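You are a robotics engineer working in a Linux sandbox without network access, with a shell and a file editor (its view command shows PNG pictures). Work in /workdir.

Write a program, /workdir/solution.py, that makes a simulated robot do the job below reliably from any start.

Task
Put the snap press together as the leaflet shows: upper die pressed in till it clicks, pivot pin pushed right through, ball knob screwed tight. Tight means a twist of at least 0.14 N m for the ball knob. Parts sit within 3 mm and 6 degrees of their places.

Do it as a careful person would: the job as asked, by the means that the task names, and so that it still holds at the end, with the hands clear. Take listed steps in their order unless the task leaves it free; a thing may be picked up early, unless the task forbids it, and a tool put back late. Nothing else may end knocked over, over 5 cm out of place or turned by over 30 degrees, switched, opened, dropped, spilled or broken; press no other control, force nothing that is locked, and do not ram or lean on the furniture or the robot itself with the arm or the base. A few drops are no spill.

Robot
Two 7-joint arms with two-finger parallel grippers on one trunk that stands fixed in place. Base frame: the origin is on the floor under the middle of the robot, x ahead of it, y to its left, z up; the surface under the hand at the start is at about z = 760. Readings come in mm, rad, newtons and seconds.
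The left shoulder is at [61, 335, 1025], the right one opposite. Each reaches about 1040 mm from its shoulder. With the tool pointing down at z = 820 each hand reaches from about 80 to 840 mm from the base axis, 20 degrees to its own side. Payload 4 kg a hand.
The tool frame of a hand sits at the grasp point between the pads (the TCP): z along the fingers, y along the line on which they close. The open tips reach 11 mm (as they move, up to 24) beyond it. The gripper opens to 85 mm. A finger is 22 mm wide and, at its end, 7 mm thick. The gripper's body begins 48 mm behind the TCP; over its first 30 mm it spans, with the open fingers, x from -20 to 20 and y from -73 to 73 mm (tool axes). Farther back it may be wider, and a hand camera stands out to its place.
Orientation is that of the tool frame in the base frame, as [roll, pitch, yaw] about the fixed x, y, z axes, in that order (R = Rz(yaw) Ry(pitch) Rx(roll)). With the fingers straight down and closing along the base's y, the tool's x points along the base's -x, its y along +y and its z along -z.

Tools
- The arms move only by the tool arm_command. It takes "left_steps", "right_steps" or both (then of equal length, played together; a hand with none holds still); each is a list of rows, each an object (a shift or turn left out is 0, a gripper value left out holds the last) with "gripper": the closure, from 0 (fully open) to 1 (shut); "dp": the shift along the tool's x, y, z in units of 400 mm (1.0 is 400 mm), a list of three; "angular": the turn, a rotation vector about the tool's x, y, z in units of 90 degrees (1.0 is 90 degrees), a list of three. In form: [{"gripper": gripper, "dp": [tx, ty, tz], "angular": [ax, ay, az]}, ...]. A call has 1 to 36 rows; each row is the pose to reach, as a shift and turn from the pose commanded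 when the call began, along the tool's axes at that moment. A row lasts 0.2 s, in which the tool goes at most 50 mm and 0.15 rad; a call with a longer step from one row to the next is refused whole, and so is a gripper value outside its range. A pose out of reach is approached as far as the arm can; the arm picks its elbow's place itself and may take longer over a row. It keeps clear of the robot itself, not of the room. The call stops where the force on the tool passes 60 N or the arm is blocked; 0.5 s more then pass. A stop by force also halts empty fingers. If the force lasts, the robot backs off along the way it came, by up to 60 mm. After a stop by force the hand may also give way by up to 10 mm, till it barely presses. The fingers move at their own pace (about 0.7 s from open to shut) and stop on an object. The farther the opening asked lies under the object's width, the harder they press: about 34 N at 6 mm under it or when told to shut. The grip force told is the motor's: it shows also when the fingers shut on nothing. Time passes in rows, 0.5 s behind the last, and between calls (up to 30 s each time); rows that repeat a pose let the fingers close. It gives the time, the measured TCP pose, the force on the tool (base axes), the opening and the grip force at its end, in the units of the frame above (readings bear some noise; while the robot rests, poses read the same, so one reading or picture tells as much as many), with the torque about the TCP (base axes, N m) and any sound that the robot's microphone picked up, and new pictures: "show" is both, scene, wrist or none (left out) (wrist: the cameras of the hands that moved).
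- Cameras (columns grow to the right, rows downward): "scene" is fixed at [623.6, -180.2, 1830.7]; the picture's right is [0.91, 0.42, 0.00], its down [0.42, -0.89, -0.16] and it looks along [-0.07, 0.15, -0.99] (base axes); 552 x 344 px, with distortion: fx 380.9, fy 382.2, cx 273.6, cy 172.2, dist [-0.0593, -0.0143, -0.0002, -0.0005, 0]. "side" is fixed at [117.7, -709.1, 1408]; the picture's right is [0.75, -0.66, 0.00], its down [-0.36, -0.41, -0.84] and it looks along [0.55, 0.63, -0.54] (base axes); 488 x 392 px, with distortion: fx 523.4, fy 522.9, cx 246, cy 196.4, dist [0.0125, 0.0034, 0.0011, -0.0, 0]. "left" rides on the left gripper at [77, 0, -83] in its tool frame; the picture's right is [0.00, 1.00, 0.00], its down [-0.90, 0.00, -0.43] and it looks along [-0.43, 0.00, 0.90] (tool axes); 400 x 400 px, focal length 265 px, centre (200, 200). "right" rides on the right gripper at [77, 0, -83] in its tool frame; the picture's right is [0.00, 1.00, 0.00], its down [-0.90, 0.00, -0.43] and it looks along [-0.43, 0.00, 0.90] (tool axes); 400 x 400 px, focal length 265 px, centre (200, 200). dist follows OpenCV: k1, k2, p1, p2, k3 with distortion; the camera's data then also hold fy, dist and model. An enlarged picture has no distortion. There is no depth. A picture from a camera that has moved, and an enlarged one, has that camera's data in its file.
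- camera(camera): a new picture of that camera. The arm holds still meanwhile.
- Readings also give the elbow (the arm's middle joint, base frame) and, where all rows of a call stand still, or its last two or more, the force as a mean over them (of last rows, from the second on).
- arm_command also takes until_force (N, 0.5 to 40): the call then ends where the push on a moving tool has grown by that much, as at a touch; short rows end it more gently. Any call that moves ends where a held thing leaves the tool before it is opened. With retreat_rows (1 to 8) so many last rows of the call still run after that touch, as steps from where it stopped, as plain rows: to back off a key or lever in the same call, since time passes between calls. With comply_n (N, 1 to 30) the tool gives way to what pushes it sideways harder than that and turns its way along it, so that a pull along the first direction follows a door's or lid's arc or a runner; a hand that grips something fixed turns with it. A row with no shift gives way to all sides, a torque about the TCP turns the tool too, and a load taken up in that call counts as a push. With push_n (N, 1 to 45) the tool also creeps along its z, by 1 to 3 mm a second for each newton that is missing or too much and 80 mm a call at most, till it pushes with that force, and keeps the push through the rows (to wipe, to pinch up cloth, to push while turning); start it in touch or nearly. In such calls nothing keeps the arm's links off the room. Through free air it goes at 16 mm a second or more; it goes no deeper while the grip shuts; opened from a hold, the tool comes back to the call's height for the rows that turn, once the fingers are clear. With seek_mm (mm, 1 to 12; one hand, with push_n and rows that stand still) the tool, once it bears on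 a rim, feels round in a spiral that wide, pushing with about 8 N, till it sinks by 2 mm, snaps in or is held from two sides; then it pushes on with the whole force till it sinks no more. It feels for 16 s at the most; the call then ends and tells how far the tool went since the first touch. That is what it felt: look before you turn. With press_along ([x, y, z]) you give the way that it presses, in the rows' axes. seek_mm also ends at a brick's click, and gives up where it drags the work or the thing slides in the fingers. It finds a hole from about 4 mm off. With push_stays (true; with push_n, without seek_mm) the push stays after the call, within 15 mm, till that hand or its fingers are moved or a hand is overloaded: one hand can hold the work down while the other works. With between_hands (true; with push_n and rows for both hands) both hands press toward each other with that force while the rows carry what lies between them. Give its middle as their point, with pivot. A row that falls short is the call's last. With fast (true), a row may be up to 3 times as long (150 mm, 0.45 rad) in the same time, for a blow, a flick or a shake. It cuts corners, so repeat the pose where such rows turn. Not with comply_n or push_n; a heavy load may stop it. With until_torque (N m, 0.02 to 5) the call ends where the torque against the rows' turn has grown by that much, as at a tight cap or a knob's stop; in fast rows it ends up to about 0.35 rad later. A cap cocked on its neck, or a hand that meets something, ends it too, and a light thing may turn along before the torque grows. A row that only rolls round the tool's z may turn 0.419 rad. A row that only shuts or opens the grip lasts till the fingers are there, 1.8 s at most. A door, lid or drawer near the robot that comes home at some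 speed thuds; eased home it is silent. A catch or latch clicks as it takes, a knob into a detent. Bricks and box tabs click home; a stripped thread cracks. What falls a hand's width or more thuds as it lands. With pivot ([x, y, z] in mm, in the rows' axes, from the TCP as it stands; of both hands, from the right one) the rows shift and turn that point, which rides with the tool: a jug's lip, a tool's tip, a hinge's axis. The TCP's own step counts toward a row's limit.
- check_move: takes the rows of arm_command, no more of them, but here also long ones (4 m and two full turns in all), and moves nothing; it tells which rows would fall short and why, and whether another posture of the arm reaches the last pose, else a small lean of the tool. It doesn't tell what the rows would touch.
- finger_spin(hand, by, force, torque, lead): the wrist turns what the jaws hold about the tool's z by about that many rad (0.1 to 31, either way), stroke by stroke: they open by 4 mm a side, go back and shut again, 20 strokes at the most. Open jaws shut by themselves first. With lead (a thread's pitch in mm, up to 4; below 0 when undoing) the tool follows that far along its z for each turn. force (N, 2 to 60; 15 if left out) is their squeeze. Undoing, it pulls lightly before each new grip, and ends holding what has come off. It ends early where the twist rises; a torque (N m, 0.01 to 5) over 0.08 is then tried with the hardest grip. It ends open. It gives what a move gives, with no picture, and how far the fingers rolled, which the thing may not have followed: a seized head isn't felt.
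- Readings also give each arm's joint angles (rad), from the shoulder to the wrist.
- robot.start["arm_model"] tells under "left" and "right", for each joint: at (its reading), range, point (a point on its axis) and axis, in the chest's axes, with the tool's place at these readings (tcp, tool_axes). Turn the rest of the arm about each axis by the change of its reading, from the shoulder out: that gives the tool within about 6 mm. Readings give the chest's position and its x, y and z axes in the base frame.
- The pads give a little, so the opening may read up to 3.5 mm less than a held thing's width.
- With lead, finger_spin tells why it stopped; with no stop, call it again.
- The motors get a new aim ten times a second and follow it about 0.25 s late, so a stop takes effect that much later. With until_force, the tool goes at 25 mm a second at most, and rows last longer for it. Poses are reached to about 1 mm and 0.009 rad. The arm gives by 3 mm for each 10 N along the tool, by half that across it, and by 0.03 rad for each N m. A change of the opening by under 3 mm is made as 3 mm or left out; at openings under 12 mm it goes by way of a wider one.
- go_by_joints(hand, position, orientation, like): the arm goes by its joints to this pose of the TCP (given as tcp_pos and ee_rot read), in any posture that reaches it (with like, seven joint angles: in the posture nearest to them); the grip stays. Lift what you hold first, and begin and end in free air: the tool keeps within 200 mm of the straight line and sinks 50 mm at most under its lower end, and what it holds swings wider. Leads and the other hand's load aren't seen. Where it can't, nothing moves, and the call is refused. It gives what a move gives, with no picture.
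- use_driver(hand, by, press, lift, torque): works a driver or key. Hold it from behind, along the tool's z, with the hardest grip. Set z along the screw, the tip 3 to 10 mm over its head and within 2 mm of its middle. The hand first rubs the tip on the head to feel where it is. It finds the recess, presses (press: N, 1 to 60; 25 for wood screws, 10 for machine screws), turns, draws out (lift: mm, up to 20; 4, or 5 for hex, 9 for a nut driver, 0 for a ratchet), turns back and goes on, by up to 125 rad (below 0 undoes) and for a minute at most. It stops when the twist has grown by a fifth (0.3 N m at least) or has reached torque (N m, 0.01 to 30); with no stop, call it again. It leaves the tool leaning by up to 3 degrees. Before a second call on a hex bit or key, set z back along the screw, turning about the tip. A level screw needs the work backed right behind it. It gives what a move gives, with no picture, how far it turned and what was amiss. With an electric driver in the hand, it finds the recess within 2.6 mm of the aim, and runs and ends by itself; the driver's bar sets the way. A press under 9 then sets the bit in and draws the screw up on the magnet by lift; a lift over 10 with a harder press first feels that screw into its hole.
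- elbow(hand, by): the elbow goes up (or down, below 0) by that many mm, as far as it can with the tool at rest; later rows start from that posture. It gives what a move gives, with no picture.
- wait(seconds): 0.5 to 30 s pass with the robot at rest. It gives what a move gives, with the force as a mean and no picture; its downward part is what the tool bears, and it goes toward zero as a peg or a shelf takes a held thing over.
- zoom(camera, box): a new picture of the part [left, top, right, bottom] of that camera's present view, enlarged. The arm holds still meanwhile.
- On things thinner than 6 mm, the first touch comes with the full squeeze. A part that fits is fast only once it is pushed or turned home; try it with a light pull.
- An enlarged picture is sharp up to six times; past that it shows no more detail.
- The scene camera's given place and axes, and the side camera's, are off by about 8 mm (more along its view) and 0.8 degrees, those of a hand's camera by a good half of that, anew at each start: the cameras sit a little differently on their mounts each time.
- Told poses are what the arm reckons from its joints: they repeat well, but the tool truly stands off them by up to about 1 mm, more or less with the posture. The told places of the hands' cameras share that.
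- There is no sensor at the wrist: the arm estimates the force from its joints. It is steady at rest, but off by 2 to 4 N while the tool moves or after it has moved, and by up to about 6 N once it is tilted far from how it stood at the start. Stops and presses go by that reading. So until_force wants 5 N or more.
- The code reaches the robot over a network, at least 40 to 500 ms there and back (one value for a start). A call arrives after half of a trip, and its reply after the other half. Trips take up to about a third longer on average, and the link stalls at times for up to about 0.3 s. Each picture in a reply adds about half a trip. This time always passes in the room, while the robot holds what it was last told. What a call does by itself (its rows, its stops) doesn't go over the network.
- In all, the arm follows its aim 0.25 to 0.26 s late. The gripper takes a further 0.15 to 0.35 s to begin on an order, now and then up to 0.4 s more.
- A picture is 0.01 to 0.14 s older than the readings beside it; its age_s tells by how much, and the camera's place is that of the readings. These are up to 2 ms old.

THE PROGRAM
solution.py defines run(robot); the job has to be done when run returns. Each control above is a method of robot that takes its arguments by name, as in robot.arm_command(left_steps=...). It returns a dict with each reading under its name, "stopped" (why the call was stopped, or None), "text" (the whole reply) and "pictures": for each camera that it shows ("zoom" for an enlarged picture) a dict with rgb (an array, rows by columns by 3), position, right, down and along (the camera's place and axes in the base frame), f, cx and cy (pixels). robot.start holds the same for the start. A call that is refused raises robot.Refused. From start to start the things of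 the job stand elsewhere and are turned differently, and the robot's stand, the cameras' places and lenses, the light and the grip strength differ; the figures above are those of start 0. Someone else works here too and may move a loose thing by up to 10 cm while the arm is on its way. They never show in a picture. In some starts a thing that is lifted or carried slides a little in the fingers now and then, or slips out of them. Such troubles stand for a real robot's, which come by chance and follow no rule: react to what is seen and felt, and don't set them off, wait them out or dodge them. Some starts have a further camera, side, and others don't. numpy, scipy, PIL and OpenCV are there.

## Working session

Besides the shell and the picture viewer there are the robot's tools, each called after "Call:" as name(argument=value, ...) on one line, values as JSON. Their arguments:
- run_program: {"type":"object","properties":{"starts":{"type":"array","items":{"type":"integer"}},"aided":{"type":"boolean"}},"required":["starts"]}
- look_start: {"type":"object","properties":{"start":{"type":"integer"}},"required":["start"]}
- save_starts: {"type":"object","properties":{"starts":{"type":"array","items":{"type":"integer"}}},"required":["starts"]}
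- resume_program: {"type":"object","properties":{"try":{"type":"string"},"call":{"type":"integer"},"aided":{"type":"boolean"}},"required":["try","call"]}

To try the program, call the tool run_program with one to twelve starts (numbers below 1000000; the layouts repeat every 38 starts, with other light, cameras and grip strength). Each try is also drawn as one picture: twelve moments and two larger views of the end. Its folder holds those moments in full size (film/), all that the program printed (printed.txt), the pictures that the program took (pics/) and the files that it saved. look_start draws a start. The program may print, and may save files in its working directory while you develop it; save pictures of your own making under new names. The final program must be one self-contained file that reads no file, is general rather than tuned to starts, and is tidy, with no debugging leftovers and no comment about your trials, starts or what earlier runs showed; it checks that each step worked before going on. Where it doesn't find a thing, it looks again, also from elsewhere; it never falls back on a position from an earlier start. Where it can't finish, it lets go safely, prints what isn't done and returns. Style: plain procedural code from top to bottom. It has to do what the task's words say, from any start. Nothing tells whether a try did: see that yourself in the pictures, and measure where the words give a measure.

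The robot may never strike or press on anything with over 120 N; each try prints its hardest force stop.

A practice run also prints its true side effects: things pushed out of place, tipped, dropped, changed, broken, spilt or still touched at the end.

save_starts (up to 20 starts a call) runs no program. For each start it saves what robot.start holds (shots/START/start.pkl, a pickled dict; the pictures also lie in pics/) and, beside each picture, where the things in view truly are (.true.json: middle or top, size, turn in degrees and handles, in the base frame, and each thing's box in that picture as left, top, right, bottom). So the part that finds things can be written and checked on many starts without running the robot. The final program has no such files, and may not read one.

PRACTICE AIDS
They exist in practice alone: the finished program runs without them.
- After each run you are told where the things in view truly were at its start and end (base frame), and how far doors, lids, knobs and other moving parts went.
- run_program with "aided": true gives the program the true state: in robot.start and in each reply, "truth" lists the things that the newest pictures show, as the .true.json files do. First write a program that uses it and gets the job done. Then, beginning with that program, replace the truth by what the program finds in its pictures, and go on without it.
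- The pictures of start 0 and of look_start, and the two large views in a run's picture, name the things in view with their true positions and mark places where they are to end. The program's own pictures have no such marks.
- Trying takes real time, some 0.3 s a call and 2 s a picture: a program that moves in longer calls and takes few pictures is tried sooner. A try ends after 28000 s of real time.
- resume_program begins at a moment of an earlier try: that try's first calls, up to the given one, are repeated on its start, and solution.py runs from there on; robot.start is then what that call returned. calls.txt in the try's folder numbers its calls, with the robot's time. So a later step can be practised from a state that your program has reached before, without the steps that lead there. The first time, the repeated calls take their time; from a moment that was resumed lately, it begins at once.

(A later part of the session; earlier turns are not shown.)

```bash
cd /workdir/dev; cat p3a_take.py p3b_see.py
```

```text
# ---------------------------------------------------------------- taking pictures

WORK_AREA = grid(np.arange(300, 851, 50), np.arange(-400, 401, 50), TABLE)


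def told_pose(picture):
    pose = shift(*picture["position"])
    pose[:3, :3] = Rotation.from_matrix(np.array([picture[key] for key in ("right", "down", "along")]).T).as_matrix()
    return pose


def whole_robot():
    centres, radii = zip(*(body_balls(hand, posture(hand), hand_balls(opening(hand))) for hand in HANDS))
    return np.c_[np.concatenate(centres, 1)[0], np.concatenate(radii)]


def enlarged(camera, box):
    picture = call("zoom", camera=camera, box=[float(edge) for edge in box])["pictures"]["zoom"]
    return {"camera": camera, "told": told_pose(picture), "f": picture["f"], "rgb": picture["rgb"],
            "centre": np.array([picture["cx"], picture["cy"]]), "robot": whole_robot(), "nudge": np.eye(4)}


def eye_of(view):
    return view["told"] @ eyes[view["camera"]] @ view["nudge"]


def pixels(view, points):
    local = placed(inv(eye_of(view)), points)
    return view["centre"] - 0.5 + view["f"] * local[..., :2] / np.maximum(local[..., 2:], 1)


def shoot(hand, points, margin):
    """A picture by the hand's camera that just takes in these points."""
    local = placed(inv(tool(hand) @ CAMERA @ eyes[hand]), points)
    spots = 200 + 265 * local[:, :2] / np.maximum(local[:, 2:], 1)
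    half = np.clip(np.ptp(spots, axis=0).max() / 2 + 265 * margin / max(local[:, 2].mean(), 1), 34, 200)
    middle = np.clip((spots.min(0) + spots.max(0)) / 2, half, 400 - half)
    return enlarged(hand, np.r_[middle - half, middle + half])


def ball_shade(eye, points, balls):
    """How far the line from the eye to each point stays off each ball."""
    rays, centres = points - eye, balls[:, :3] - eye
    lengths = norm(rays, axis=-1, keepdims=True)
    along = rays / lengths @ centres.T
    nearest = np.clip(along, 0, lengths)
    return np.sqrt(np.maximum((centres ** 2).sum(1) - 2 * nearest * along + nearest ** 2, 0)) - balls[:, 3]


def solid_shade(eye, points, piece, skip):
    """Whether a solid hides each point from the eye, not counting the last skip mm."""
    rays = unit(eye - points)
    room, closing = piece["reach"] - 0.15 - points @ piece["normals"].T, rays @ piece["normals"].T
    crossing = room / np.where(abs(closing) < 1e-9, 1e-9, closing)
    enter = np.where(closing <= -1e-9, crossing, skip).max(1)
    leave = np.where(closing > -1e-9, crossing, norm(eye - points, axis=1, keepdims=True)).min(1)
    return leave > enter


def hidden(eye, points, poses, skip, own=None):
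    """Whether any solid but their own hides each of the points from the eye."""
    pieces = [(pose, piece) for name, pose in poses.items() for piece in SHAPES[name]["solids"] if piece is not own]
    balls = np.array([np.r_[(pose @ piece["middle"])[:3], piece["radius"]] for pose, piece in pieces]).reshape(-1, 4)
    shaded = np.zeros(len(points), bool)
    for (pose, piece), near in zip(pieces, (ball_shade(eye, points, balls) < 0).T):
        near = near & ~shaded
        if near.any():
            shaded[near] = solid_shade(placed(inv(pose), [eye])[0], placed(inv(pose), points[near]), piece, skip)
    return shaded


def park(hand):
    """Take the hand out of the other's way and out of the scene camera's view."""
    eye = told_pose(link["pictures"]["scene"])[:3, 3]
    spots = np.array([shift(x, SIDE[hand] * y, z) @ turn("z", angle) @ DOWN
                      for x, y, z in ((340, 480, 1100), (220, 600, 1050), (330, 650, 1020)) for angle in range(0, 360, 60)])
    angles = best_postures(hand, spots[:, None], scene(), robot_balls(hand))[0]
    centres, radii = body_balls(hand, angles, tool_balls(hand))
    shade = [np.mean(ball_shade(eye, WORK_AREA, np.c_[balls, radii]).min(1) < 10) for balls in centres]
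    if norm(spots[:, :3, 3] - tool(hand)[:3, 3], axis=1).min() > 20:
        go_to_best(hand, spots, 30 * np.array(shade))
    arms[hand].setdefault("parked", posture(hand))


def overview(zoom=3):
    """The scene camera's picture of the work area, put together from enlarged ones."""
    whole = call("camera", camera="scene")["pictures"]["scene"]
    height, width = whole["rgb"].shape[:2]
    size = (width * zoom, height * zoom)
    view = {"camera": "scene", "told": told_pose(whole), "f": whole["f"] * zoom, "robot": whole_robot(),
            "centre": np.array([whole["cx"], whole["cy"]]) * zoom, "nudge": np.eye(4)}

    def lens(f, centre):
        return np.array([[f, 0, centre[0] - 0.5], [0, f, centre[1] - 0.5], [0, 0, 1]])

    wide = lens(whole["f"], (whole["cx"], whole["cy"]))
    wide[1, 1] = whole.get("fy", whole["f"])
    maps = cv2.initUndistortRectifyMap(wide, np.array(whole.get("dist", np.zeros(5))), None,
                                       lens(view["f"], view["centre"]), size, cv2.CV_32FC1)
    rgb = cv2.remap(whole["rgb"], *maps, cv2.INTER_CUBIC).astype(np.float32)
    tiles = np.floor(pixels(view, WORK_AREA) / (width, height)).astype(int)
    for column, row in itertools.product(range(zoom), repeat=2):
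        if (tiles == (column, row)).all(1).sum() > 2:
            part = enlarged("scene", np.array([column * width, row * height, (column + 1) * width, (row + 1) * height]) / zoom)
            warp = lens(view["f"], view["centre"]) @ (inv(view["told"]) @ part["told"])[:3, :3] @ inv(lens(part["f"], part["centre"]))
            sharp = cv2.warpPerspective(part["rgb"], warp, size, borderMode=cv2.BORDER_REPLICATE).astype(np.float32)
            inside = cv2.warpPerspective(np.ones((height, width), np.uint8), warp, size, flags=cv2.INTER_NEAREST) > 0
            rgb[inside] = sharp[inside] * np.median((rgb[inside] + 1) / (sharp[inside] + 1), axis=0)
    view["rgb"] = rgb.clip(0, 255).astype(np.uint8)
    return view


def go_and_look(hand, points, distances, slopes=(35, 50, 65, 80), unlike=(), prefer=None):
    """Bring the hand's camera where it sees these points, from another side than the views in unlike."""
    points = np.asarray(points, float)
    middle = points.mean(0)
    cameras = np.array([shift(*middle) @ turn("z", side) @ turn("y", 90 + slope) @ turn("z", roll - 90) @ shift(z=-distance)
                        for side in range(0, 360, 20) for slope in slopes for distance in distances
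                        for roll in (0, 90, 180, 270)])
    poses = cameras @ inv(CAMERA)
    poses = poses[all_postures(hand, poses)[3]]
    other = OTHER[hand]
    centres, radii = body_balls(other, posture(other), hand_balls(opening(other)))
    spots, index = np.unique((poses @ CAMERA)[:, :3, 3].round(1), axis=0, return_inverse=True)
    extra = np.zeros(len(spots))
    for k, eye in enumerate(spots):
        extra[k] = 6 * np.mean(hidden(eye, points, scene(), 25) | (ball_shade(eye, points, np.c_[centres[0], radii]).min(1) < 0))
        for view in unlike:
            apart = degrees_between(unit(middle - eye), unit(middle - eye_of(view)[:3, 3]))
            extra[k] += 4 * max(0, 1 - min(apart, 180 - apart) / 55)
        if prefer is not None:
            extra[k] += prefer(unit(middle - eye))
    return len(poses) > 0 and go_to_best(hand, poses, extra[index.ravel()])


def corners(name, pose):
    return placed(pose, np.vstack([grid(*zip(piece["low"], piece["high"])) for piece in SHAPES[name]["solids"]]))


# ---------------------------------------------------------------- finding things by colour

def laid(name, tilt, lift=0.0):
    """The thing tilted so, with its middle over the origin and its lowest point at lift."""
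    points = placed(tilt, np.vstack([piece["points"] for piece in SHAPES[name]["solids"]]))
    low, high = points.min(0), points.max(0)
    return shift(*-(low + high)[:2] / 2, TABLE + lift - low[2]) @ tilt


LEVEL, FLAT = np.eye(4), turn("y", 90)
# For each thing: its colour, and the ways it can rest as (tilt, height, headings to try, how unusual that is).
LOOKS = {
    "leaflet": ("print", [(LEVEL, 0, 60, 0)]),
    "frame": ("green", [(LEVEL, 1.6, 48, 0)]),
    "knob": ("red", [(LEVEL, 26, 1, 0), (LEVEL, 0, 1, 0.05)]),
    "lower die": ("brass", [(LEVEL, 10.5, 1, 0), (LEVEL, 0, 1, 0.02), (DOWN, 0, 1, 0.1), (FLAT, 0, 12, 0.1)]),
    "lever": ("steel", [(LEVEL, 8.2, 90, 0), (LEVEL, 0, 90, 0), (turn("x", 90), 0, 90, 0), (turn("x", -90), 0, 90, 0)]),
    "ram": ("steel", [(turn("z", angle), 6, 1, 0) for angle in (0, 22.5, 45, 67.5)] + [(DOWN, 0, 1, 0.2), (turn("y", 84), 0, 36, 0.1)]),
    "spring": ("dark", [(LEVEL, 0, 1, 0), (FLAT, 0, 12, 0.1)]),
    "pin": ("grey", [(FLAT, 8.7, 36, 0), (turn("y", 82), 0, 36, 0.05), (DOWN, 0, 1, 0.3)]),
    "upper die": ("grey", [(LEVEL, 0, 1, 0), (FLAT, 0, 12, 0.1)]),
}


def ramp(value, low, high):
    return np.clip((value - low) / (high - low), 0, 1)


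def colours(view):
    """How far each pixel has each colour, judged against the table's wood."""
    if "colours" not in view:
        logs = np.log(cv2.GaussianBlur(view["rgb"].astype(np.float32), (0, 0), 0.8) + 4)
        tones = np.dstack([logs[..., 0] - logs[..., 1], logs[..., 1] - logs[..., 2], logs[..., 1]])
        sample, wood = tones[::4, ::4].reshape(-1, 3), np.array([0.22, 0.22, 4.9])
        for _ in range(4):
            like = norm((sample - wood) / (0.12, 0.14, 0.8), axis=1) < 1
            wood = np.median(sample[like], axis=0) if like.mean() > 0.03 else wood
        a, b, light = cv2.split(tones - wood.astype(np.float32))
        green = np.minimum(ramp(b - a, 0.1, 0.25), ramp(-a, 0.06, 0.14))
        steel = np.minimum(ramp(-a - b, 0.18, 0.34), 1 - green)
        dark = ramp(-light, 0.35, 0.8) * ramp(-a - b, -0.25, 0) * (1 - green)
        near_green = ramp(cv2.blur(green, (len(green) // 6,) * 2), 0, 0.02)
        view["colours"] = {
            "green": green, "steel": steel * ramp(light, -0.9, -0.45), "dark": dark, "grey": np.maximum(steel, dark), "red": ramp(a, 0.35, 0.6),
            "brass": ramp(b - a, 0.3, 0.55) * ramp(light, -1.3, -0.8) * ramp(a, -0.3, -0.22),
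            "print": np.maximum(steel, green) * near_green,
            "wood": ramp(light, -0.75, -0.45) * ramp(a + b, -0.34, -0.2) * ramp(-abs(a), -0.25, -0.15)}
    return view["colours"]


def draw(size, outlines):
    mask = np.zeros(size, np.uint8)
    for spots in outlines:
        cv2.fillConvexPoly(mask, cv2.convexHull((spots.clip(-9999, 9999) * 16).astype(np.int32)), 1, shift=4)
    return mask


def grown(mask, by):
    return cv2.distanceTransform(1 - mask, cv2.DIST_L2, 3) <= by


def plan_view(view, picture, middle, reach, z, step):
    """A picture laid out on the level plane at z: rows run along y, columns along x."""
    count = 2 * int(reach / step) + 1
    offsets = (np.arange(count) - count // 2) * step
    spots = pixels(view, np.dstack(np.broadcast_arrays(middle[0] + offsets, middle[1] + offsets[:, None], z)))
    return cv2.remap(picture.astype(np.float32), spots.astype(np.float32), None, cv2.INTER_LINEAR, borderValue=0.4)


def stencil(name, pose, eye, z, step, size):
    """Where the thing would show its colour from the eye, and a band all round it, on the plane at z."""
    def shadow(points):
        return ((eye + (points - eye) * ((z - eye[2]) / (points[:, 2:] - eye[2])))[:, :2]) / step + size // 2

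    solids = [placed(pose, piece["points"]) for piece in SHAPES[name]["solids"]]
    whole = draw((size, size), [shadow(points) for points in solids])
    core = whole
    if LOOKS[name][0] == "steel":
        core = draw((size, size), [shadow(points[points[:, 2] > points[:, 2].mean() + 0.1]) for points in solids])
    return core / core.sum(), (band := grown(whole, 9 / step) & ~grown(whole, 2 / step)) / band.sum()


def table_top(view):
    """Where a wide view shows the table, but for large things of paper or cloth on it."""
    light = cv2.GaussianBlur(np.log(view["rgb"][..., 1] + np.float32(4)), (0, 0), 1.5)
    even = (np.hypot(*np.gradient(light)) < 0.025) & (colours(view)["wood"] > 0.5)
    labels = cv2.connectedComponents(cv2.erode(even.astype(np.uint8), np.ones((3, 3))))[1]
    largest = 1 + np.bincount(labels.ravel(), np.exp(4 * light.ravel()), 2)[1:].argmax()
    pixel = (eye_of(view)[2, 3] - TABLE) / view["f"]
    large = grown((~grown((colours(view)["grey"] < 0.5).astype(np.uint8), 28 / pixel)).astype(np.uint8), 45 / pixel)
    return grown(draw(light.shape, [np.argwhere(labels == largest)[:, ::-1].reshape(-1, 2)]), 12 / pixel) & ~large


def uncovered(view, others):
    """Where the view shows none of these things, given as (name, pose)."""
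    return ~grown(draw(view["rgb"].shape[:2], [pixels(view, placed(pose, piece["points"])) for name, pose in others
                                               for piece in SHAPES[name]["solids"] if name in LOOKS]), 4)


def candidates(name, view, middle, reach, free):
    """The likeliest (score, pose) for each way that the thing may rest within reach of middle."""
    colour, rests = LOOKS[name]
    own, against = colours(view)[colour] * free, colours(view)[colour] * np.where(free, 1, 0.4)
    eye = eye_of(view)[:3, 3] - (*middle[:2], 0)
    found = []
    for tilt, lift, headings, unusual in rests:
        rest = laid(name, tilt, lift)
        points = placed(rest, np.vstack([piece["points"] for piece in SHAPES[name]["solids"]]))
        z = np.quantile(points[:, 2], 1 if colour == "steel" else 0.5)
        radius = norm(points[:, :2], axis=1).max() + np.ptp(points[:, 2]) * norm(eye[:2]) / (eye[2] - points[:, 2].max()) + 12
        step = max(1, (reach + radius) / 300, np.ptp(points, axis=0).min() / 30)
        plans = [plan_view(view, picture, middle, reach + radius, z, step) for picture in (own, against)]
        best = []
        for angle in np.arange(headings) * 360 / headings:
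            pose = turn("z", angle) @ rest
            core, band = stencil(name, pose, eye, z, step, 2 * int(radius / step) + 1)
            scores = (cv2.matchTemplate(plans[0], core.astype(np.float32), cv2.TM_CCORR)
                      - cv2.matchTemplate(plans[1], band.astype(np.float32), cv2.TM_CCORR))
            _, score, _, spot = cv2.minMaxLoc(scores)
            best.append((score - unusual, shift(*(middle[:2] + (np.array(spot) - len(scores) // 2) * step)) @ pose))
        first = int(np.argmax([score for score, _ in best]))
        opposite = [best[(first + headings // 2 + k) % headings] for k in (-1, 0, 1)]
        found += [best[first], max(opposite, key=lambda entry: entry[0])][:headings]
    return sorted(found, key=lambda entry: -entry[0])


# ---------------------------------------------------------------- fitting shapes to edges

def twist(change):
    pose = spin(np.radians(change[3:]))
    pose[:3, 3] = change[:3]
    return pose


def middle_of(name, pose):
    points = corners(name, np.eye(4))
    return placed(pose, [(points.min(0) + points.max(0)) / 2])[0]


def outline(name, poses, view, spacing=5):
    """Points on those edges of the thing that this view should show, and the edges' directions there."""
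    pose, eye = poses[name], eye_of(view)[:3, 3]
    loops = []
    for piece in SHAPES[name]["solids"]:
        points = placed(pose, piece["points"])
        loops.append((points[cv2.convexHull(pixels(view, points).astype(np.float32), returnPoints=False)[:, 0]], piece))
    for line, facing in SHAPES[name]["lines"]:
        points = placed(pose, line)
        if unit(eye - points[0]) @ pose[:3, :3] @ facing > 0.15:
            loops.append((points, None))
    points, ways = [], []
    for loop, own in loops:
        sides = np.roll(loop, -1, 0) - loop
        lengths = norm(pixels(view, loop + sides) - pixels(view, loop), axis=1).clip(1e-6, 2000)
        at = np.interp(np.arange(spacing / 2, lengths.sum(), spacing), np.r_[0, lengths.cumsum()], np.arange(len(loop) + 1))
        side = at.astype(int)
        spots = loop[side] + (at % 1)[:, None] * sides[side]
        seen = (abs(pixels(view, spots) / view["rgb"].shape[1::-1] - 0.5) < 0.485).all(1)
        for piece in SHAPES[name]["solids"]:
            if own is not None and piece is not own:
                seen[seen] = (placed(inv(pose), spots[seen]) @ piece["normals"].T - piece["reach"]).max(1) > 0.3
        seen[seen] = ~hidden(eye, spots[seen], poses, 1.5, own)
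        points.append(spots[seen])
        ways.append(unit(sides[side][seen]))
    points, ways = np.vstack(points), np.vstack(ways)
    balls = view["robot"][norm(view["robot"][:, :3] - eye, axis=1) > view["robot"][:, 3] + 12]
    seen = ball_shade(eye, points, balls).min(1) > 1
    return points[seen], ways[seen]


def across(view, points, ways):
    """The edges' places in the picture, their normals there, and the size of a pixel at them."""
    spots = pixels(view, points)
    normals = unit((pixels(view, points + 0.1 * ways) - spots)[:, ::-1] * (1, -1))
    return spots, normals, placed(inv(eye_of(view)), points)[:, 2] / view["f"]


def edge_maps(view):
    """The picture's tones, its grain, and for eight directions the distance to the next edge and the next strong one."""
    if "edges" not in view:
        tones = cv2.GaussianBlur(np.sqrt(view["rgb"].astype(np.float32) * 255), (0, 0), 0.8)
        dx, dy = (cv2.Sobel(tones, cv2.CV_32F, *order) for order in ((1, 0), (0, 1)))
        angle = np.arctan2(2 * (dx * dy).sum(2), (dx * dx - dy * dy).sum(2)) / 2
        size = np.sqrt((dx * dx + dy * dy).sum(2))
        grain = max(float(np.median(size)), 4.0)
        edges = cv2.Canny(*((size * f(angle)).astype(np.int16) for f in (np.cos, np.sin)), 2.2 * grain, 3.5 * grain, L2gradient=True) > 0
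        gaps = [[cv2.distanceTransform(1 - (kept & (np.cos(2 * angle - k * np.pi / 4) > 0.68)).astype(np.uint8), cv2.DIST_L2, 3)
                 for k in range(8)] for kept in (edges, edges & (size > 7 * grain))]
        view["edges"] = tones, grain / 8, np.array(gaps)
    return view["edges"]


def edge_gaps(view, spots, normals):
    gaps = edge_maps(view)[2]
    kinds = np.round(np.arctan2(normals[:, 1], normals[:, 0]) * 8 / np.pi).astype(int) % 8
    spots = np.clip(spots + 0.5, 0, np.array(gaps.shape[:1:-1]) - 1).astype(int)
    return gaps[:, kinds, spots[..., 1], spots[..., 0]]


def nearest_edges(view, spots, normals, reach):
    """How far along its normal the edge next to each spot lies, and how clear that edge is."""
    tones, grain, _ = edge_maps(view)
    steps = np.arange(-reach - 1, reach + 1.01, 0.5)
    rays = spots[:, None] + steps[:, None] * normals[:, None]
    profile = sum(cv2.remap(tones, (rays + side * normals[:, None, ::-1] * (1, -1)).astype(np.float32), None,
                            cv2.INTER_CUBIC, borderMode=cv2.BORDER_REPLICATE) for side in (-1.5, 0, 1.5)) / 3
    slope = norm(profile[:, 2:] - profile[:, :-2], axis=2)
    before, at, after = slope[:, :-2], slope[:, 1:-1], slope[:, 2:]
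    peaks = at * (at >= before) * (at >= after)
    best = np.arange(len(spots)), (peaks * np.exp(-(steps[2:-2] / reach) ** 2)).argmax(1)
    fine = (before - after)[best] / (2 * (before - 2 * at + after)[best] - 1e-9)
    return steps[2:-2][best[1]] + 0.5 * fine.clip(-1, 1), ramp(peaks[best], 1.2 * grain, 4 * grain)


def support(name, poses, view):
    """The share of the thing's outline that the view bears out, and the length of that outline in mm."""
    points, ways = outline(name, poses, view)
    if len(points) < 8:
        return 0.0, 0.0
    spots, normals, sizes = across(view, points, ways)
    return float(np.mean(edge_gaps(view, spots, normals)[0] < 1 + 0.4 / sizes)), 5 * sizes.sum()


def snap(name, poses, views, axes, spread):
    """The pose, within about the spread along and about the axes, whose outline best meets the edges."""
    seen = []
    for view in views:
        points, ways = outline(name, poses, view, 8)
        if len(points):
            spots, normals, sizes = across(view, points, ways)
            rates = [pixels(view, placed(axes @ twist(change) @ inv(axes), points)) - spots for change in np.eye(6)]
            seen.append((view, spots, normals, sizes, np.reshape(rates, (6, -1))))
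    if not seen:
        return poses[name]
    tries = np.r_[np.zeros((1, 6)), chance.normal(0, 1, (1500, 6))]
    for blur, scatter in ((2.0, 0.45), (1.4, 0.25), (1.0, 0.12), (0.7, 0.06), (0.5, 0)):
        meets = [np.exp(-0.5 * (edge_gaps(view, spots + (tries * spread @ rates).reshape(len(tries), -1, 2), normals)
                                / np.maximum(blur / sizes, 1)) ** 2).mean(0) for view, spots, normals, sizes, rates in seen]
        best = tries[np.argsort(0.004 * (tries ** 2).sum(1) - np.hstack(meets).mean(1))[:30]]
        tries = np.r_[best, np.repeat(best, 20, 0) + chance.normal(0, scatter, (600, 6))]
    return axes @ twist(best[0] * spread) @ inv(axes) @ poses[name]


def fit(views, poses, free, reaches=(2.5, 1.5, 0.8, 0.6), calibrate=False):
    """Refine the poses of the free things (name -> axes, spread, expected pose), and the views' cameras."""
    poses = dict(poses)
    cameras = [views[0]["camera"]] if calibrate else []
    spreads = np.concatenate([spread for _, spread, _ in free.values()] + [NUDGE] * len(views) + [MOUNTING] * calibrate)

    def amount(pose):
        return np.r_[pose[:3, 3], np.degrees(rotation_of(pose))]

    def rates(axes, points, normals):
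        local = normals @ axes[:3, :3]
        return np.c_[local, np.radians(np.cross(placed(inv(axes), points), local))]

    for reach in reaches:
        rows, errors, weights = [np.zeros((0, len(spreads)))], [[]], [[]]
        for (k, (name, (axes, _, _))), (v, view) in itertools.product(enumerate(free.items()), enumerate(views)):
            points, ways = outline(name, poses, view)
            if len(points) > 3:
                spots, normals, sizes = across(view, points, ways)
                offsets, clear = nearest_edges(view, spots, normals, max(2, round(reach / np.median(sizes))))
                eye = eye_of(view)
                normals = np.c_[normals, -(normals * (spots + 0.5 - view["centre"])).sum(1) / view["f"]] @ eye[:3, :3].T
                row = np.zeros((len(points), len(spreads) // 6, 6))
                row[:, k] = rates(axes, points, normals)
                row[:, len(free) + v] = -rates(eye, points, normals)
                if calibrate:
                    row[:, -1] = row[:, len(free) + v]
                rows.append(row.reshape(len(points), -1))
                errors.append(offsets * sizes)
                weights.append(clear / (0.3 + sizes) ** 2)
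        rows, errors, weights = np.vstack(rows), np.concatenate(errors), np.concatenate(weights)
        present = np.concatenate([amount(inv(axes) @ poses[name] @ inv(expected) @ axes) for name, (axes, _, expected) in free.items()]
                                 + [amount(view["nudge"]) for view in views] + [amount(eyes[camera]) for camera in cameras])
        change = np.zeros(len(spreads))
        for _ in range(8):
            weighted = rows.T * (weights / (1 + ((errors - rows @ change) / (0.3 * reach)) ** 2))
            change = np.linalg.solve(weighted @ rows + np.diag(spreads ** -2.0), weighted @ errors - present / spreads ** 2)
        moves = iter([twist(part) for part in change.reshape(-1, 6)])
        for name, (axes, _, _) in free.items():
            poses[name] = axes @ next(moves) @ inv(axes) @ poses[name]
        for view in views:
            view["nudge"] = view["nudge"] @ next(moves)
        for camera in cameras:
            eyes[camera] = eyes[camera] @ next(moves)
    return poses


NUDGE = np.array([0.6, 0.6, 0.6, 0.1, 0.1, 0.1])
MOUNTING = np.array([5, 5, 7, 0.5, 0.5, 0.5])
STANDING = np.array([6, 6, 0.5, 0.1, 0.1, 6])
LYING = np.array([4, 4, 4, 4, 4, 8])
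ASKEW = np.array([4, 4, 5, 0.7, 0.7, 0.5])


def refined(name, pose, views, known, spread):
    """The thing's pose from a rough one."""
    axes = shift(*middle_of(name, pose)) @ turn("z", heading(pose))
    squares = placed(inv(axes), corners(name, pose)) ** 2
    radii = np.sqrt((squares.sum(1, keepdims=True) - squares).max(0))
    spread = np.r_[spread[:3], np.minimum(spread[3:], np.degrees(6 / radii))]
    poses = {**known, name: pose}
    for part in (1, 0.6, 0.3):
        poses[name] = snap(name, poses, views, axes, spread * part)
    return fit(views, poses, {name: (axes, spread, pose)})[name]


def recognise(name, views, middle, reach, known, guesses=()):
    """The thing's pose within reach of middle and how well the newest view bears it out, or None."""
    best, most = None, 0
    known = {other: pose for other, pose in known.items() if other != name}
    found = candidates(name, views[-1], middle, reach, uncovered(views[-1], known.items()))
    likely = [(score, rough) for score, rough in found[:5] if score > max(0.15, found[0][0] - 0.3)]
    for score, rough in likely + [(max(found[0][0] - 0.1, 0), guess) for guess in guesses]:
        spread = STANDING if rough[2, 2] > 0.999 and name != "lever" else LYING
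        copies = [dict(view) for view in views]
        pose = refined(name, rough, copies, known, spread)
        shares, lengths = np.array([support(name, {**known, name: pose}, view) for view in copies]).T
        merit = ((shares - 0.4) * lengths).sum() * (score + 0.5)
        if merit > most:
            best, most = (pose, shares[-1]), merit
    return best


def find_holders(view):
    """Add the rack and the cradle, which are told by the parts that rest in them."""
    if "pin" in things and things["pin"][2, 3] > TABLE + 13:
        things["cradle"] = shift(*things["pin"][:2, 3], TABLE) @ turn("z", heading(things["pin"] @ FLAT)) @ shift(x=21)
    racks = [shift(*things[name][:2, 3], TABLE) @ turn("z", angle) @ shift(x=45)
             for name, height in (("ram", 6), ("knob", 26)) if name in things and abs(things[name][2, 3] - TABLE - height) < 3
             for angle in range(0, 360, 6)]
    if racks:
        def merit(rack):
            holes = placed(rack, grid((-45, 0, 45), 0, 0))[:, :2]
            parts = [things[name][:2, 3] for name in ("ram", "knob", "lower die") if name in things]
            return ramp(cdist(holes, parts).min(1), 15, 0).sum() + support("rack", {**things, "rack": rack}, view)[0]
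        things["rack"] = refined("rack", max(racks, key=merit), [dict(view)], things, STANDING / 2)


def calibrate(views):
    """Correct a camera's mounting from its views of the frame; gives the frame's pose."""
    return fit(views, things, {"frame": (things["frame"], STANDING * (5, 5, 0.3, 0.3, 0.3, 1), things["frame"])},
               (1.5, 1, 1, 0.8, 0.6), calibrate=True)["frame"]


def align(view, poses, rough, spread):
    """Nudge the view's camera so that the frame, which shows at about the rough pose, shows in its place."""
    seen = refined("frame", rough, [view], poses if rough is poses["frame"] else {}, spread)
    view["nudge"] = view["nudge"] @ inv(eye_of(view)) @ poses["frame"] @ inv(seen) @ eye_of(view)
    return support("frame", poses, view)[0] > 0.55


def sight_frame(view):
    """Find the frame in a view whose camera may be far off, and align the view with it; gives whether that worked."""
    found = recognise("frame", [view], middle_of("frame", things["frame"]), 45, {})
    return found is not None and align(view, things, found[0], ASKEW)
```

```bash
cd /workdir/dev; cat p3c_find.py p4_plan.py
```

```text
# ---------------------------------------------------------------- finding and measuring the parts

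# How far a pose may be off, in mm along and degrees about its axes.
FIRM = np.array([1.5, 1.5, 0.3, 0.1, 0.1, 0.4])
GRIPPED = np.array([3, 0.8, 3, 2, 7, 2])
SEATED = np.array([1.5, 1.5, 2.5, 1.5, 1.5, 1.5])
HINGED = np.array([1.5, 1.2, 0.6, 0.5, 0.5, 1.2])
CLOSE_UP = {"distances": (190, 260), "slopes": (12, 25, 40, 60)}


def spot(name, view, ruled_out=()):
    """The thing's likeliest pose in a wide view, or None."""
    if "top" not in view:
        view["top"] = table_top(view)
    known = {other: pose for other, pose in scene([name]).items() if name != "frame" or other not in fitted}
    free = uncovered(view, [*known.items(), *((name, pose) for pose in ruled_out)]) & (view["top"] | (name == "leaflet"))
    rough = candidates(name, view, np.array([650, 0]), 450, free)[0][1]
    found = recognise(name, [view], middle_of(name, rough), 60 if name in ("leaflet", "frame") else 15, known)
    return found and found[0]


def survey(view, names):
    """Place these things, and their holders, by the scene camera's view."""
    for name in names:
        things.pop(name, None)
    for name in names:
        if (pose := spot(name, view)) is not None:
            things[name] = pose
    find_holders(view)


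def loose_parts():
    return [name for name in LOOKS if name in SEATS and name not in fitted and name not in [part[0] for part in held.values()]]


def look(points, margin, views=(), distances=(220, 290), slopes=(40, 55, 70, 85), hands=HANDS):
    """A view of the points from another side than the given views, by a hand that can get there, or None."""
    for hand in sorted(hands, key=lambda hand: (hand in held, norm(arms[hand]["shoulder"] - points.mean(0)))):
        if len(hands) > 1:
            park(OTHER[hand])
        if go_and_look(hand, points, distances, slopes, views):
            return shoot(hand, points, margin)
    return None


def sweep():
    """Views of the whole work area by the hands' cameras."""
    for y, x in itertools.product((0, -300, 300), (440, 720)):
        if view := look(grid((x - 20, x + 20), (y - 20, y + 20), TABLE), 190, (), (430, 500), (62, 75, 88)):
            yield view


def clear_overview():
    for hand in HANDS:
        park(hand)
    return overview()


def find_frame(whole):
    """Place the frame by the scene camera's view or, failing that, by the hands' cameras."""
    for view in itertools.chain([whole], sweep()):
        pose = spot("frame", view)
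        if pose is not None and support("frame", {"frame": pose}, view)[0] > 0.45:
            things["frame"] = pose
            return
    raise Setback("the frame was not found")


def calibrate_hand(hand):
    """Correct the told place of the hand's camera by views of the frame from afar and from near."""
    tried, sights = [], []
    for _ in range(6):
        if len(sights) < 3 and (view := look(corners("frame", things["frame"])[::5], 5, tried, (300, 380), (35, 50, 65, 80), [hand])):
            tried.append(view)
            sights += [view] * sight_frame(view)
    if not sights:
        raise Setback(f"the {hand} camera doesn't see the frame")
    things["frame"] = calibrate(sights)
    for _ in range(2):
        head = placed(things["frame"], grid((-20, 60), (-20, 20), (115, 165)))
        view = look(head, 50, sights[3:], (150, 190), (20, 35, 50, 65), [hand])
        if view and align(view, things, things["frame"], ASKEW / 2):
            sights.append(view)
    things["frame"] = calibrate(sights)
    park(hand)


def get_bearings():
    """Find the frame and all round it, and use the frame to correct the cameras' told places."""
    whole = clear_overview()
    survey(whole, list(LOOKS))
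    if "frame" not in things or support("frame", things, whole)[0] < 0.45:
        find_frame(whole)
    for hand in HANDS:
        calibrate_hand(hand)
    if sight_frame(whole):
        eyes["scene"], whole["nudge"] = eyes["scene"] @ whole["nudge"], LEVEL
    survey(whole, ["leaflet"] + loose_parts())
    link["places"] = np.array([middle_of(name, things[name]) for name in things if name != "leaflet"])


def examine(name, pose, reach):
    """Look for the part near this pose from two sides; if it is there, note its pose and those of its neighbours."""
    views = []
    for margin, within in ((55, reach), (45, 12)):
        views += filter(None, [look(corners(name, pose), margin, views)])
        found = views and recognise(name, views, middle_of(name, pose), within, scene(), [pose])
        if not found or found[1] < 0.45:
            return False
        pose = found[0]
    things[name] = pose
    for other in loose_parts():
        if other in things and other not in (name, "lever") and norm(things[other][:2, 3] - pose[:2, 3]) < 60:
            things[other] = refined(other, things[other], views, scene([other]), STANDING / 3)
    return True


def locate(name):
    """Find the part: where it was last seen, else by the scene camera, else by the hands' cameras."""
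    if name in things and examine(name, things[name], 18):
        return
    whole, ruled_out = clear_overview(), []
    survey(whole, loose_parts())
    things.pop(name, None)
    for view in itertools.chain([whole] * 3, sweep()):
        if (pose := spot(name, view, ruled_out)) is not None:
            things[name] = pose
            if examine(name, pose, 40):
                return
            ruled_out.append(things.pop(name))
    raise Setback(f"the {name} was not found")


def borne_out(name, poses, views):
    """The share of the thing's outline that the views bear out together, and the length of that outline."""
    shares, lengths = np.array([support(name, poses, view) for view in views]).T
    return shares @ lengths / (lengths.sum() + 5), lengths.sum()


def measure(name, expected, axes, spread, views):
    """The pose of a part near the press, found together with the frame's, or None if it isn't about there."""
    poses = {**scene(), name: expected}
    free = {"frame": (things["frame"], FIRM, things["frame"])}
    if name == "knob" and "lever" in fitted:
        free["lever"] = poses["lever"], HINGED, poses["lever"]
    for base, (origin, play, _) in free.items():
        poses[base] = snap(base, poses, views, origin, 1.3 * play)
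    for view in views:
        share, length = support("frame", poses, view)
        if share < 0.65 and length > 80:
            align(view, poses, poses["frame"], ASKEW * (0.5, 0.5, 0.4, 0.3, 0.3, 0.4))
    poses = fit(views, poses, free, (1.5, 1))
    share, length = borne_out("frame", poses, views)
    if share < 0.42 and length > 200:
        raise Setback("the frame isn't where it was")
    for wider in (1, 2.5):
        poses[name] = expected
        for part in (1, 0.6, 0.3):
            poses[name] = snap(name, poses, views, axes, spread * wider * part)
        poses = fit(views, poses, {**free, name: (axes, spread * wider, expected)}, (1.5, 1, 0.7, 0.5))
        if borne_out(name, poses, views)[0] > 0.65 - wider / 20:
            things["frame"] = poses["frame"]
            if "lever" in free:
                fitted["lever"] = inv(poses["frame"]) @ poses["lever"]
            return poses[name]
    return None


def measure_held(hand, views):
    """Correct the held part's pose in the hand by these views; gives whether they show it."""
    name, carried, width = held[hand]
    pose = measure(name, tool(hand) @ carried, tool(hand) @ shift(z=tip(width) - 7), GRIPPED, views)
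    if pose is not None:
        held[hand] = name, inv(tool(hand)) @ pose, width
    return pose is not None


def as_told(view, pose):
    """A pose found with this view, as the arm that took the view reckons it."""
    return view["told"] @ eyes[view["camera"]] @ inv(eye_of(view)) @ pose


def last_look(hand, name):
    """The part's pose as this hand reckons it, seen just before the hand goes for it."""
    view = shoot(hand, corners(name, scene()[name]), 20)
    pose = refined(name, scene()[name], [view], scene([name]), FIRM * (1, 1, 1.5, 1, 1, 2))
    if support(name, {**scene(), name: pose}, view)[0] < 0.4:
        raise Setback(f"the {name} is no longer where it was")
    return as_told(view, pose)


# ---------------------------------------------------------------- grips and plans

SPARE = 8.5                # how much wider than a part the jaws are opened
BACK = shift(z=-55)        # from a grip to where the hand comes from and goes to
HANDOVER = 6.0             # cost of passing a part to the other hand


def slanted(slope, low, width):
    """The tool pose that has the z axis between its pads, with their lowest corner at low."""
    rise = 11 * np.cos(np.radians(slope)) + 6.5 * np.sin(np.radians(slope))
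    return shift(z=low + rise) @ turn("y", 90 + slope) @ turn("z", 180) @ shift(z=6.5 - tip(width))


def grips(width, zone, slopes, low, base=LEVEL, sides=(0,), cost=0.0):
    """Ways to hold a part where it has this width. Two hands can hold different zones at once."""
    return [{"pose": base @ turn("z", side) @ slanted(slope, low, width) @ turn("z", flip), "width": width, "zone": zone,
             "cost": cost + 0.2 * rank} for rank, slope in enumerate(slopes) for side in sides for flip in (0, 180)]


GRIPS = {
    "lower die": grips(23.8, "body", (28, 36, 20, 44, 0, 60, 90), 16.5) + grips(9.4, "shank", (0,), -10, cost=1),
    "spring": grips(31.2, "top", (90, 70, 50, 30), 13) + grips(31.2, "top", (0,), 5, cost=1),
    "ram": grips(33, "head", (75, 90, 60, 45), 80.5, sides=range(0, 90, 15)) + grips(33, "head", (0,), 80.5, sides=range(0, 90, 15), cost=1)
    + grips(15.8, "shank", (0, 30), 32, cost=1),
    "upper die": grips(22, "body", (8, 15, 0), -9) + grips(8, "stem", (90, 80), 17),
    "lever": [grip for x, cost in ((-95, 0), (-55, 1)) for grip in
              grips(11.6, x, (90, 70, 50), -4, shift(x=x), (0, 180), cost)
              + [grip for roll in (90, -90) for grip in grips(21.5, x, (90, 70), -3.5, shift(x=x) @ turn("x", roll), (0, 180), 1)]],
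    "pin": grips(17.9, "head", (0, 30, 60, 90), 1.5) + grips(7.7, "shaft", (0,), -40, cost=1),
    "knob": [grip for slope in (90, 75, 60, 45, 30) for grip in grips(35.6, slope, (slope,), 8.5, cost=(90 - slope) / 90)],
}
TURNS = {name: np.array([turn("z", angle) for angle in range(0, 360, {"lever": 360, "ram": 90, "lower die": 4}.get(name, 15))]) for name in SEATS}

# For each part: the way it goes in, in the frame's axes, and how far before its seat it is held
# to be measured, is just clear of the rim, is surely past the rim, and is let go.
WAYS = {"lower die": ((0, 0, -1), 20, 17, 10.5, 0), "spring": ((0, 0, -1), 10, 6.5, 0.5, 0), "ram": ((0, 0, -1), 86, 49, 41, 0),
        "upper die": ((0, 0, 1), 15, 11.5, 4.5, 1.5), "lever": ((0, 0, -1), 31, 28, 21.5, 0), "pin": ((0, 1, 0), 44, 40, 32, 0),
        "knob": ((0, 0, -1), 18, 14.5, 8.5, 7.5)}
LIFTS = {"lower die": 19, "ram": 25, "lever": 20, "knob": 18}
# How far from its place a part may be measured and still count as put in.
LIMITS = {"lower die": 3, "spring": 3.3, "ram": 5, "upper die": 4, "lever": 1.5, "pin": 20, "knob": 11}


def before_seat(name, distance):
    """The part's pose so far before its seat."""
    seat = fitted["lever"] @ inv(SEATS["lever"]) @ SEATS[name] if name == "knob" and "lever" in fitted else SEATS[name]
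    return things["frame"] @ shift(*-np.multiply(WAYS[name][0], distance)) @ seat


def jaw_states(name, grip):
    """The tool's balls with open jaws, with shut ones, and with the part between them."""
    shut = hand_balls(grip["width"])
    return hand_balls(grip["width"] + SPARE), shut, np.r_[shut, part_balls(name, inv(grip["pose"]))]


def easiest(hand, grip, steps, obstacles):
    """Of the paths in steps, given as (poses, balls), the easiest one's cost, poses and first posture."""
    paths = np.stack([poses for poses, _ in steps], 1)
    cost, angles = rate_paths(hand, paths, [balls for _, balls in steps], obstacles, 0.5, robot_balls(hand, arms[OTHER[hand]]["parked"]))
    return cost.min() + grip["cost"], paths[cost.argmin()], angles[cost.argmin()]


def plan_pick(hand, name, grip):
    """In along the fingers to the grip (the third pose), up out of its holder, and on upward or backward."""
    wide, shut, loaded = jaw_states(name, grip)
    at = np.tile(things[name] @ TURNS[name] @ grip["pose"], (2, 1, 1))
    lifted, upward = raised(at, LIFTS.get(name, 12)), (np.arange(len(at)) < len(at) / 2)[:, None, None]
    steps = [(at @ BACK, wide), (at @ shift(z=-25), wide), (at, np.r_[wide, shut]), (lifted, shut)]
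    steps += [(np.where(upward, raised(lifted, way), lifted @ shift(z=-way)), loaded) for way in (20, 40, 60)]
    return easiest(hand, grip, steps, scene([name]))


def plan_seat(hand, name, grip):
    """In along the fingers to where the part is measured (the third pose), on to its seat, and back along the fingers."""
    wide, shut, loaded = jaw_states(name, grip)
    _, wait, clear, _, end = WAYS[name]
    ready, entering, seated = (before_seat(name, distance) @ TURNS[name] @ grip["pose"] for distance in (wait, (clear + end) / 2, end))
    steps = [(ready @ BACK, loaded), (ready @ shift(z=-25), shut), (ready, shut), (entering, shut),
             (seated, np.r_[wide, shut]), (seated @ BACK, wide)]
    return easiest(hand, grip, steps, scene([name]))


def plan_strokes(hand, grip):
    """In along the fingers to the knob on its stud (the second pose), and a quarter turn round with it."""
    wide = jaw_states("knob", grip)[0]
    arc = [shift(*before_seat("knob", 3)[:3, 3]) @ TURNS["knob"] @ turn("z", -angle) @ grip["pose"] for angle in (0, 30, 60, 90)]
    return easiest(hand, grip, [(poses, wide) for poses in (arc[0] @ BACK, *arc)], scene(["knob"]))


def plan_touch(hand, spot, others):
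    """Down the spot's z with shut fingertips till they are at the spot: cost, path and first posture."""
    tips = [shift(x=(11 * np.sin(np.radians(slope)) - 6.5 * np.cos(np.radians(slope))) * (slope < 90)) @ slanted(slope, 0, 0) @ turn("z", flip)
            for slope in (90, 70, 50, 35) for flip in (0, 180)]
    tips = np.array([turn("z", side) @ pose for pose in tips for side in range(0, 360, 15)])
    paths = np.stack([spot @ shift(z=40) @ tips, spot @ tips], 1)
    cost, angles = rate_paths(hand, paths, [hand_balls(0)] * 2, scene(), 1.5, others)
    return cost.min(), paths[cost.argmin()], angles[cost.argmin()]


def free_spots(count):
    """Random points on the table, among the places where the things stood."""
    return chance.dirichlet(np.full(len(link["places"]), 0.4), count) @ link["places"][:, :2]


def plan_rest(hand):
    """Down to a free spot with the held part lying as it can rest (the second pose), and back along the fingers."""
    name, carried, width = held[hand]
    grip = {"pose": inv(carried), "width": width, "cost": 0}
    wide, _, loaded = jaw_states(name, grip)
    tilts = [rest[0] @ twirl for rest in LOOKS[name][1] for twirl in TURNS[name][::max(1, len(TURNS[name]) // 12)]]
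    rests = np.array([laid(name, tilt, 0.5) @ grip["pose"] for tilt in tilts])
    drops = np.maximum(0, TABLE + 3 - (placed(rests, wide[:, :3])[..., 2] - wide[:, 3]).min(1))
    rests = [raised(rest, drop) for rest, drop in zip(rests, drops) if drop < drops.min() + 5]
    at = np.array([shift(*spot) @ turn("z", chance.uniform(0, 360)) @ rests[chance.integers(len(rests))] for spot in free_spots(2000)])
    lifted = {other: raised(pose, 100) for other, pose in scene().items()}
    gaps = room_gap(placed(raised(at, 100), loaded[:, :3]), loaded[:, 3], lifted)
    at = at[gaps >= min(25, np.quantile(gaps, 0.97))]
    return easiest(hand, grip, [(raised(at, 50), loaded), (at, wide), (at @ BACK, wide)], scene())


def onward_costs(name):
    """For each hand and grip, what it costs to get the part from there into the press."""
    costs = {hand: np.array([plan_seat(hand, name, grip)[0] for grip in GRIPS[name]]) for hand in HANDS}
    passing = np.array([[HANDOVER + a["cost"] if a["zone"] != b["zone"] else np.inf for b in GRIPS[name]] for a in GRIPS[name]])
    for hand in HANDS * 2:
        costs[hand] = np.minimum(costs[hand], (passing + costs[OTHER[hand]]).min(1))
    return costs


def plan_fetch(name, onward):
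    """The ways to pick the part up that lead on into the press, best first, as (cost, hand, grip, path, posture)."""
    plans = []
    for hand in HANDS:
        for grip, rest in zip(GRIPS[name], onward[hand]):
            if np.isfinite(rest):
                cost, path, angles = plan_pick(hand, name, grip)
                plans.append((cost + rest, hand, grip, path, angles))
    return sorted((plan for plan in plans if np.isfinite(plan[0])), key=lambda plan: plan[0])


def plan_takes(name, giving, width, onward):
    """Grips, as (cost, grip, pose), in which the other hand can take the part from this one."""
    def swept(pose, wide):
        return np.vstack([np.c_[placed(pose @ shift(z=-back), balls[:, :3]), balls[:, 3]]
                          for balls, back in ((hand_balls(wide), 0), (hand_balls(wide + SPARE), 0), (hand_balls(wide + SPARE), 20))])

    giver, takes = swept(giving, width), []
    for grip, cost in zip(GRIPS[name], onward):
        if np.isfinite(cost):
            poses, taker = TURNS[name] @ grip["pose"], swept(LEVEL, grip["width"])
            gaps = ball_gap(placed(poses, taker[:, :3]), taker[:, 3], giver, 8)
            takes += [(cost + (8 - gap) / 4, grip, pose) for gap, pose in zip(gaps, poses) if gap > 0.8]
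    return sorted(takes, key=lambda take: take[0])


def plan_meeting(hand, onward):
    """Where the hands can meet: the giver's pose and posture, and the taker's grip, pose in the part's axes and posture."""
    name, carried, width = held[hand]
    other, giving = OTHER[hand], inv(carried)
    takes = plan_takes(name, giving, width, onward[other])
    if not takes:
        return None
    count = 1500
    parts = np.array([shift(*spot, TABLE + chance.uniform(110, 260)) @ spin(vector) @ shift(*-middle_of(name, LEVEL))
                      for spot, vector in zip(free_spots(count), Rotation.random(count, random_state=1).as_rotvec())])
    picks = (chance.random(count) ** 2 * len(takes)).astype(int)
    gives, grabs = parts @ giving, parts @ np.array([takes[k][2] for k in picks])
    good = np.flatnonzero(all_postures(hand, gives)[3] & all_postures(other, grabs)[3] & (gives[:, 2, 2] < 0.3) & (grabs[:, 2, 2] < 0.3))
    give_cost, give_angles = rate_paths(hand, np.stack([gives, gives @ BACK], 1)[good], [tool_balls(hand)] * 2, scene(), 25,
                                        robot_balls(hand, arms[other]["parked"]))
    grab_paths = np.stack([grabs @ BACK, grabs], 1)[good]
    cost = give_cost + rate_paths(other, grab_paths, [hand_balls(40)] * 2, scene(), 25, robot_balls(other, arms[hand]["parked"]))[0]
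    cost += [takes[k][0] for k in picks[good]] + (parts[good, 2, 3] - TABLE) / 150
    for k in np.argsort(cost)[:20]:
        angles, strain = best_postures(other, grab_paths[k:k + 1], scene(), robot_balls(other, give_angles[k]))
        if np.isfinite(cost[k] + strain[0]):
            return gives[good[k]], give_angles[k], *takes[picks[good[k]]][1:], angles[0]
    return None
```

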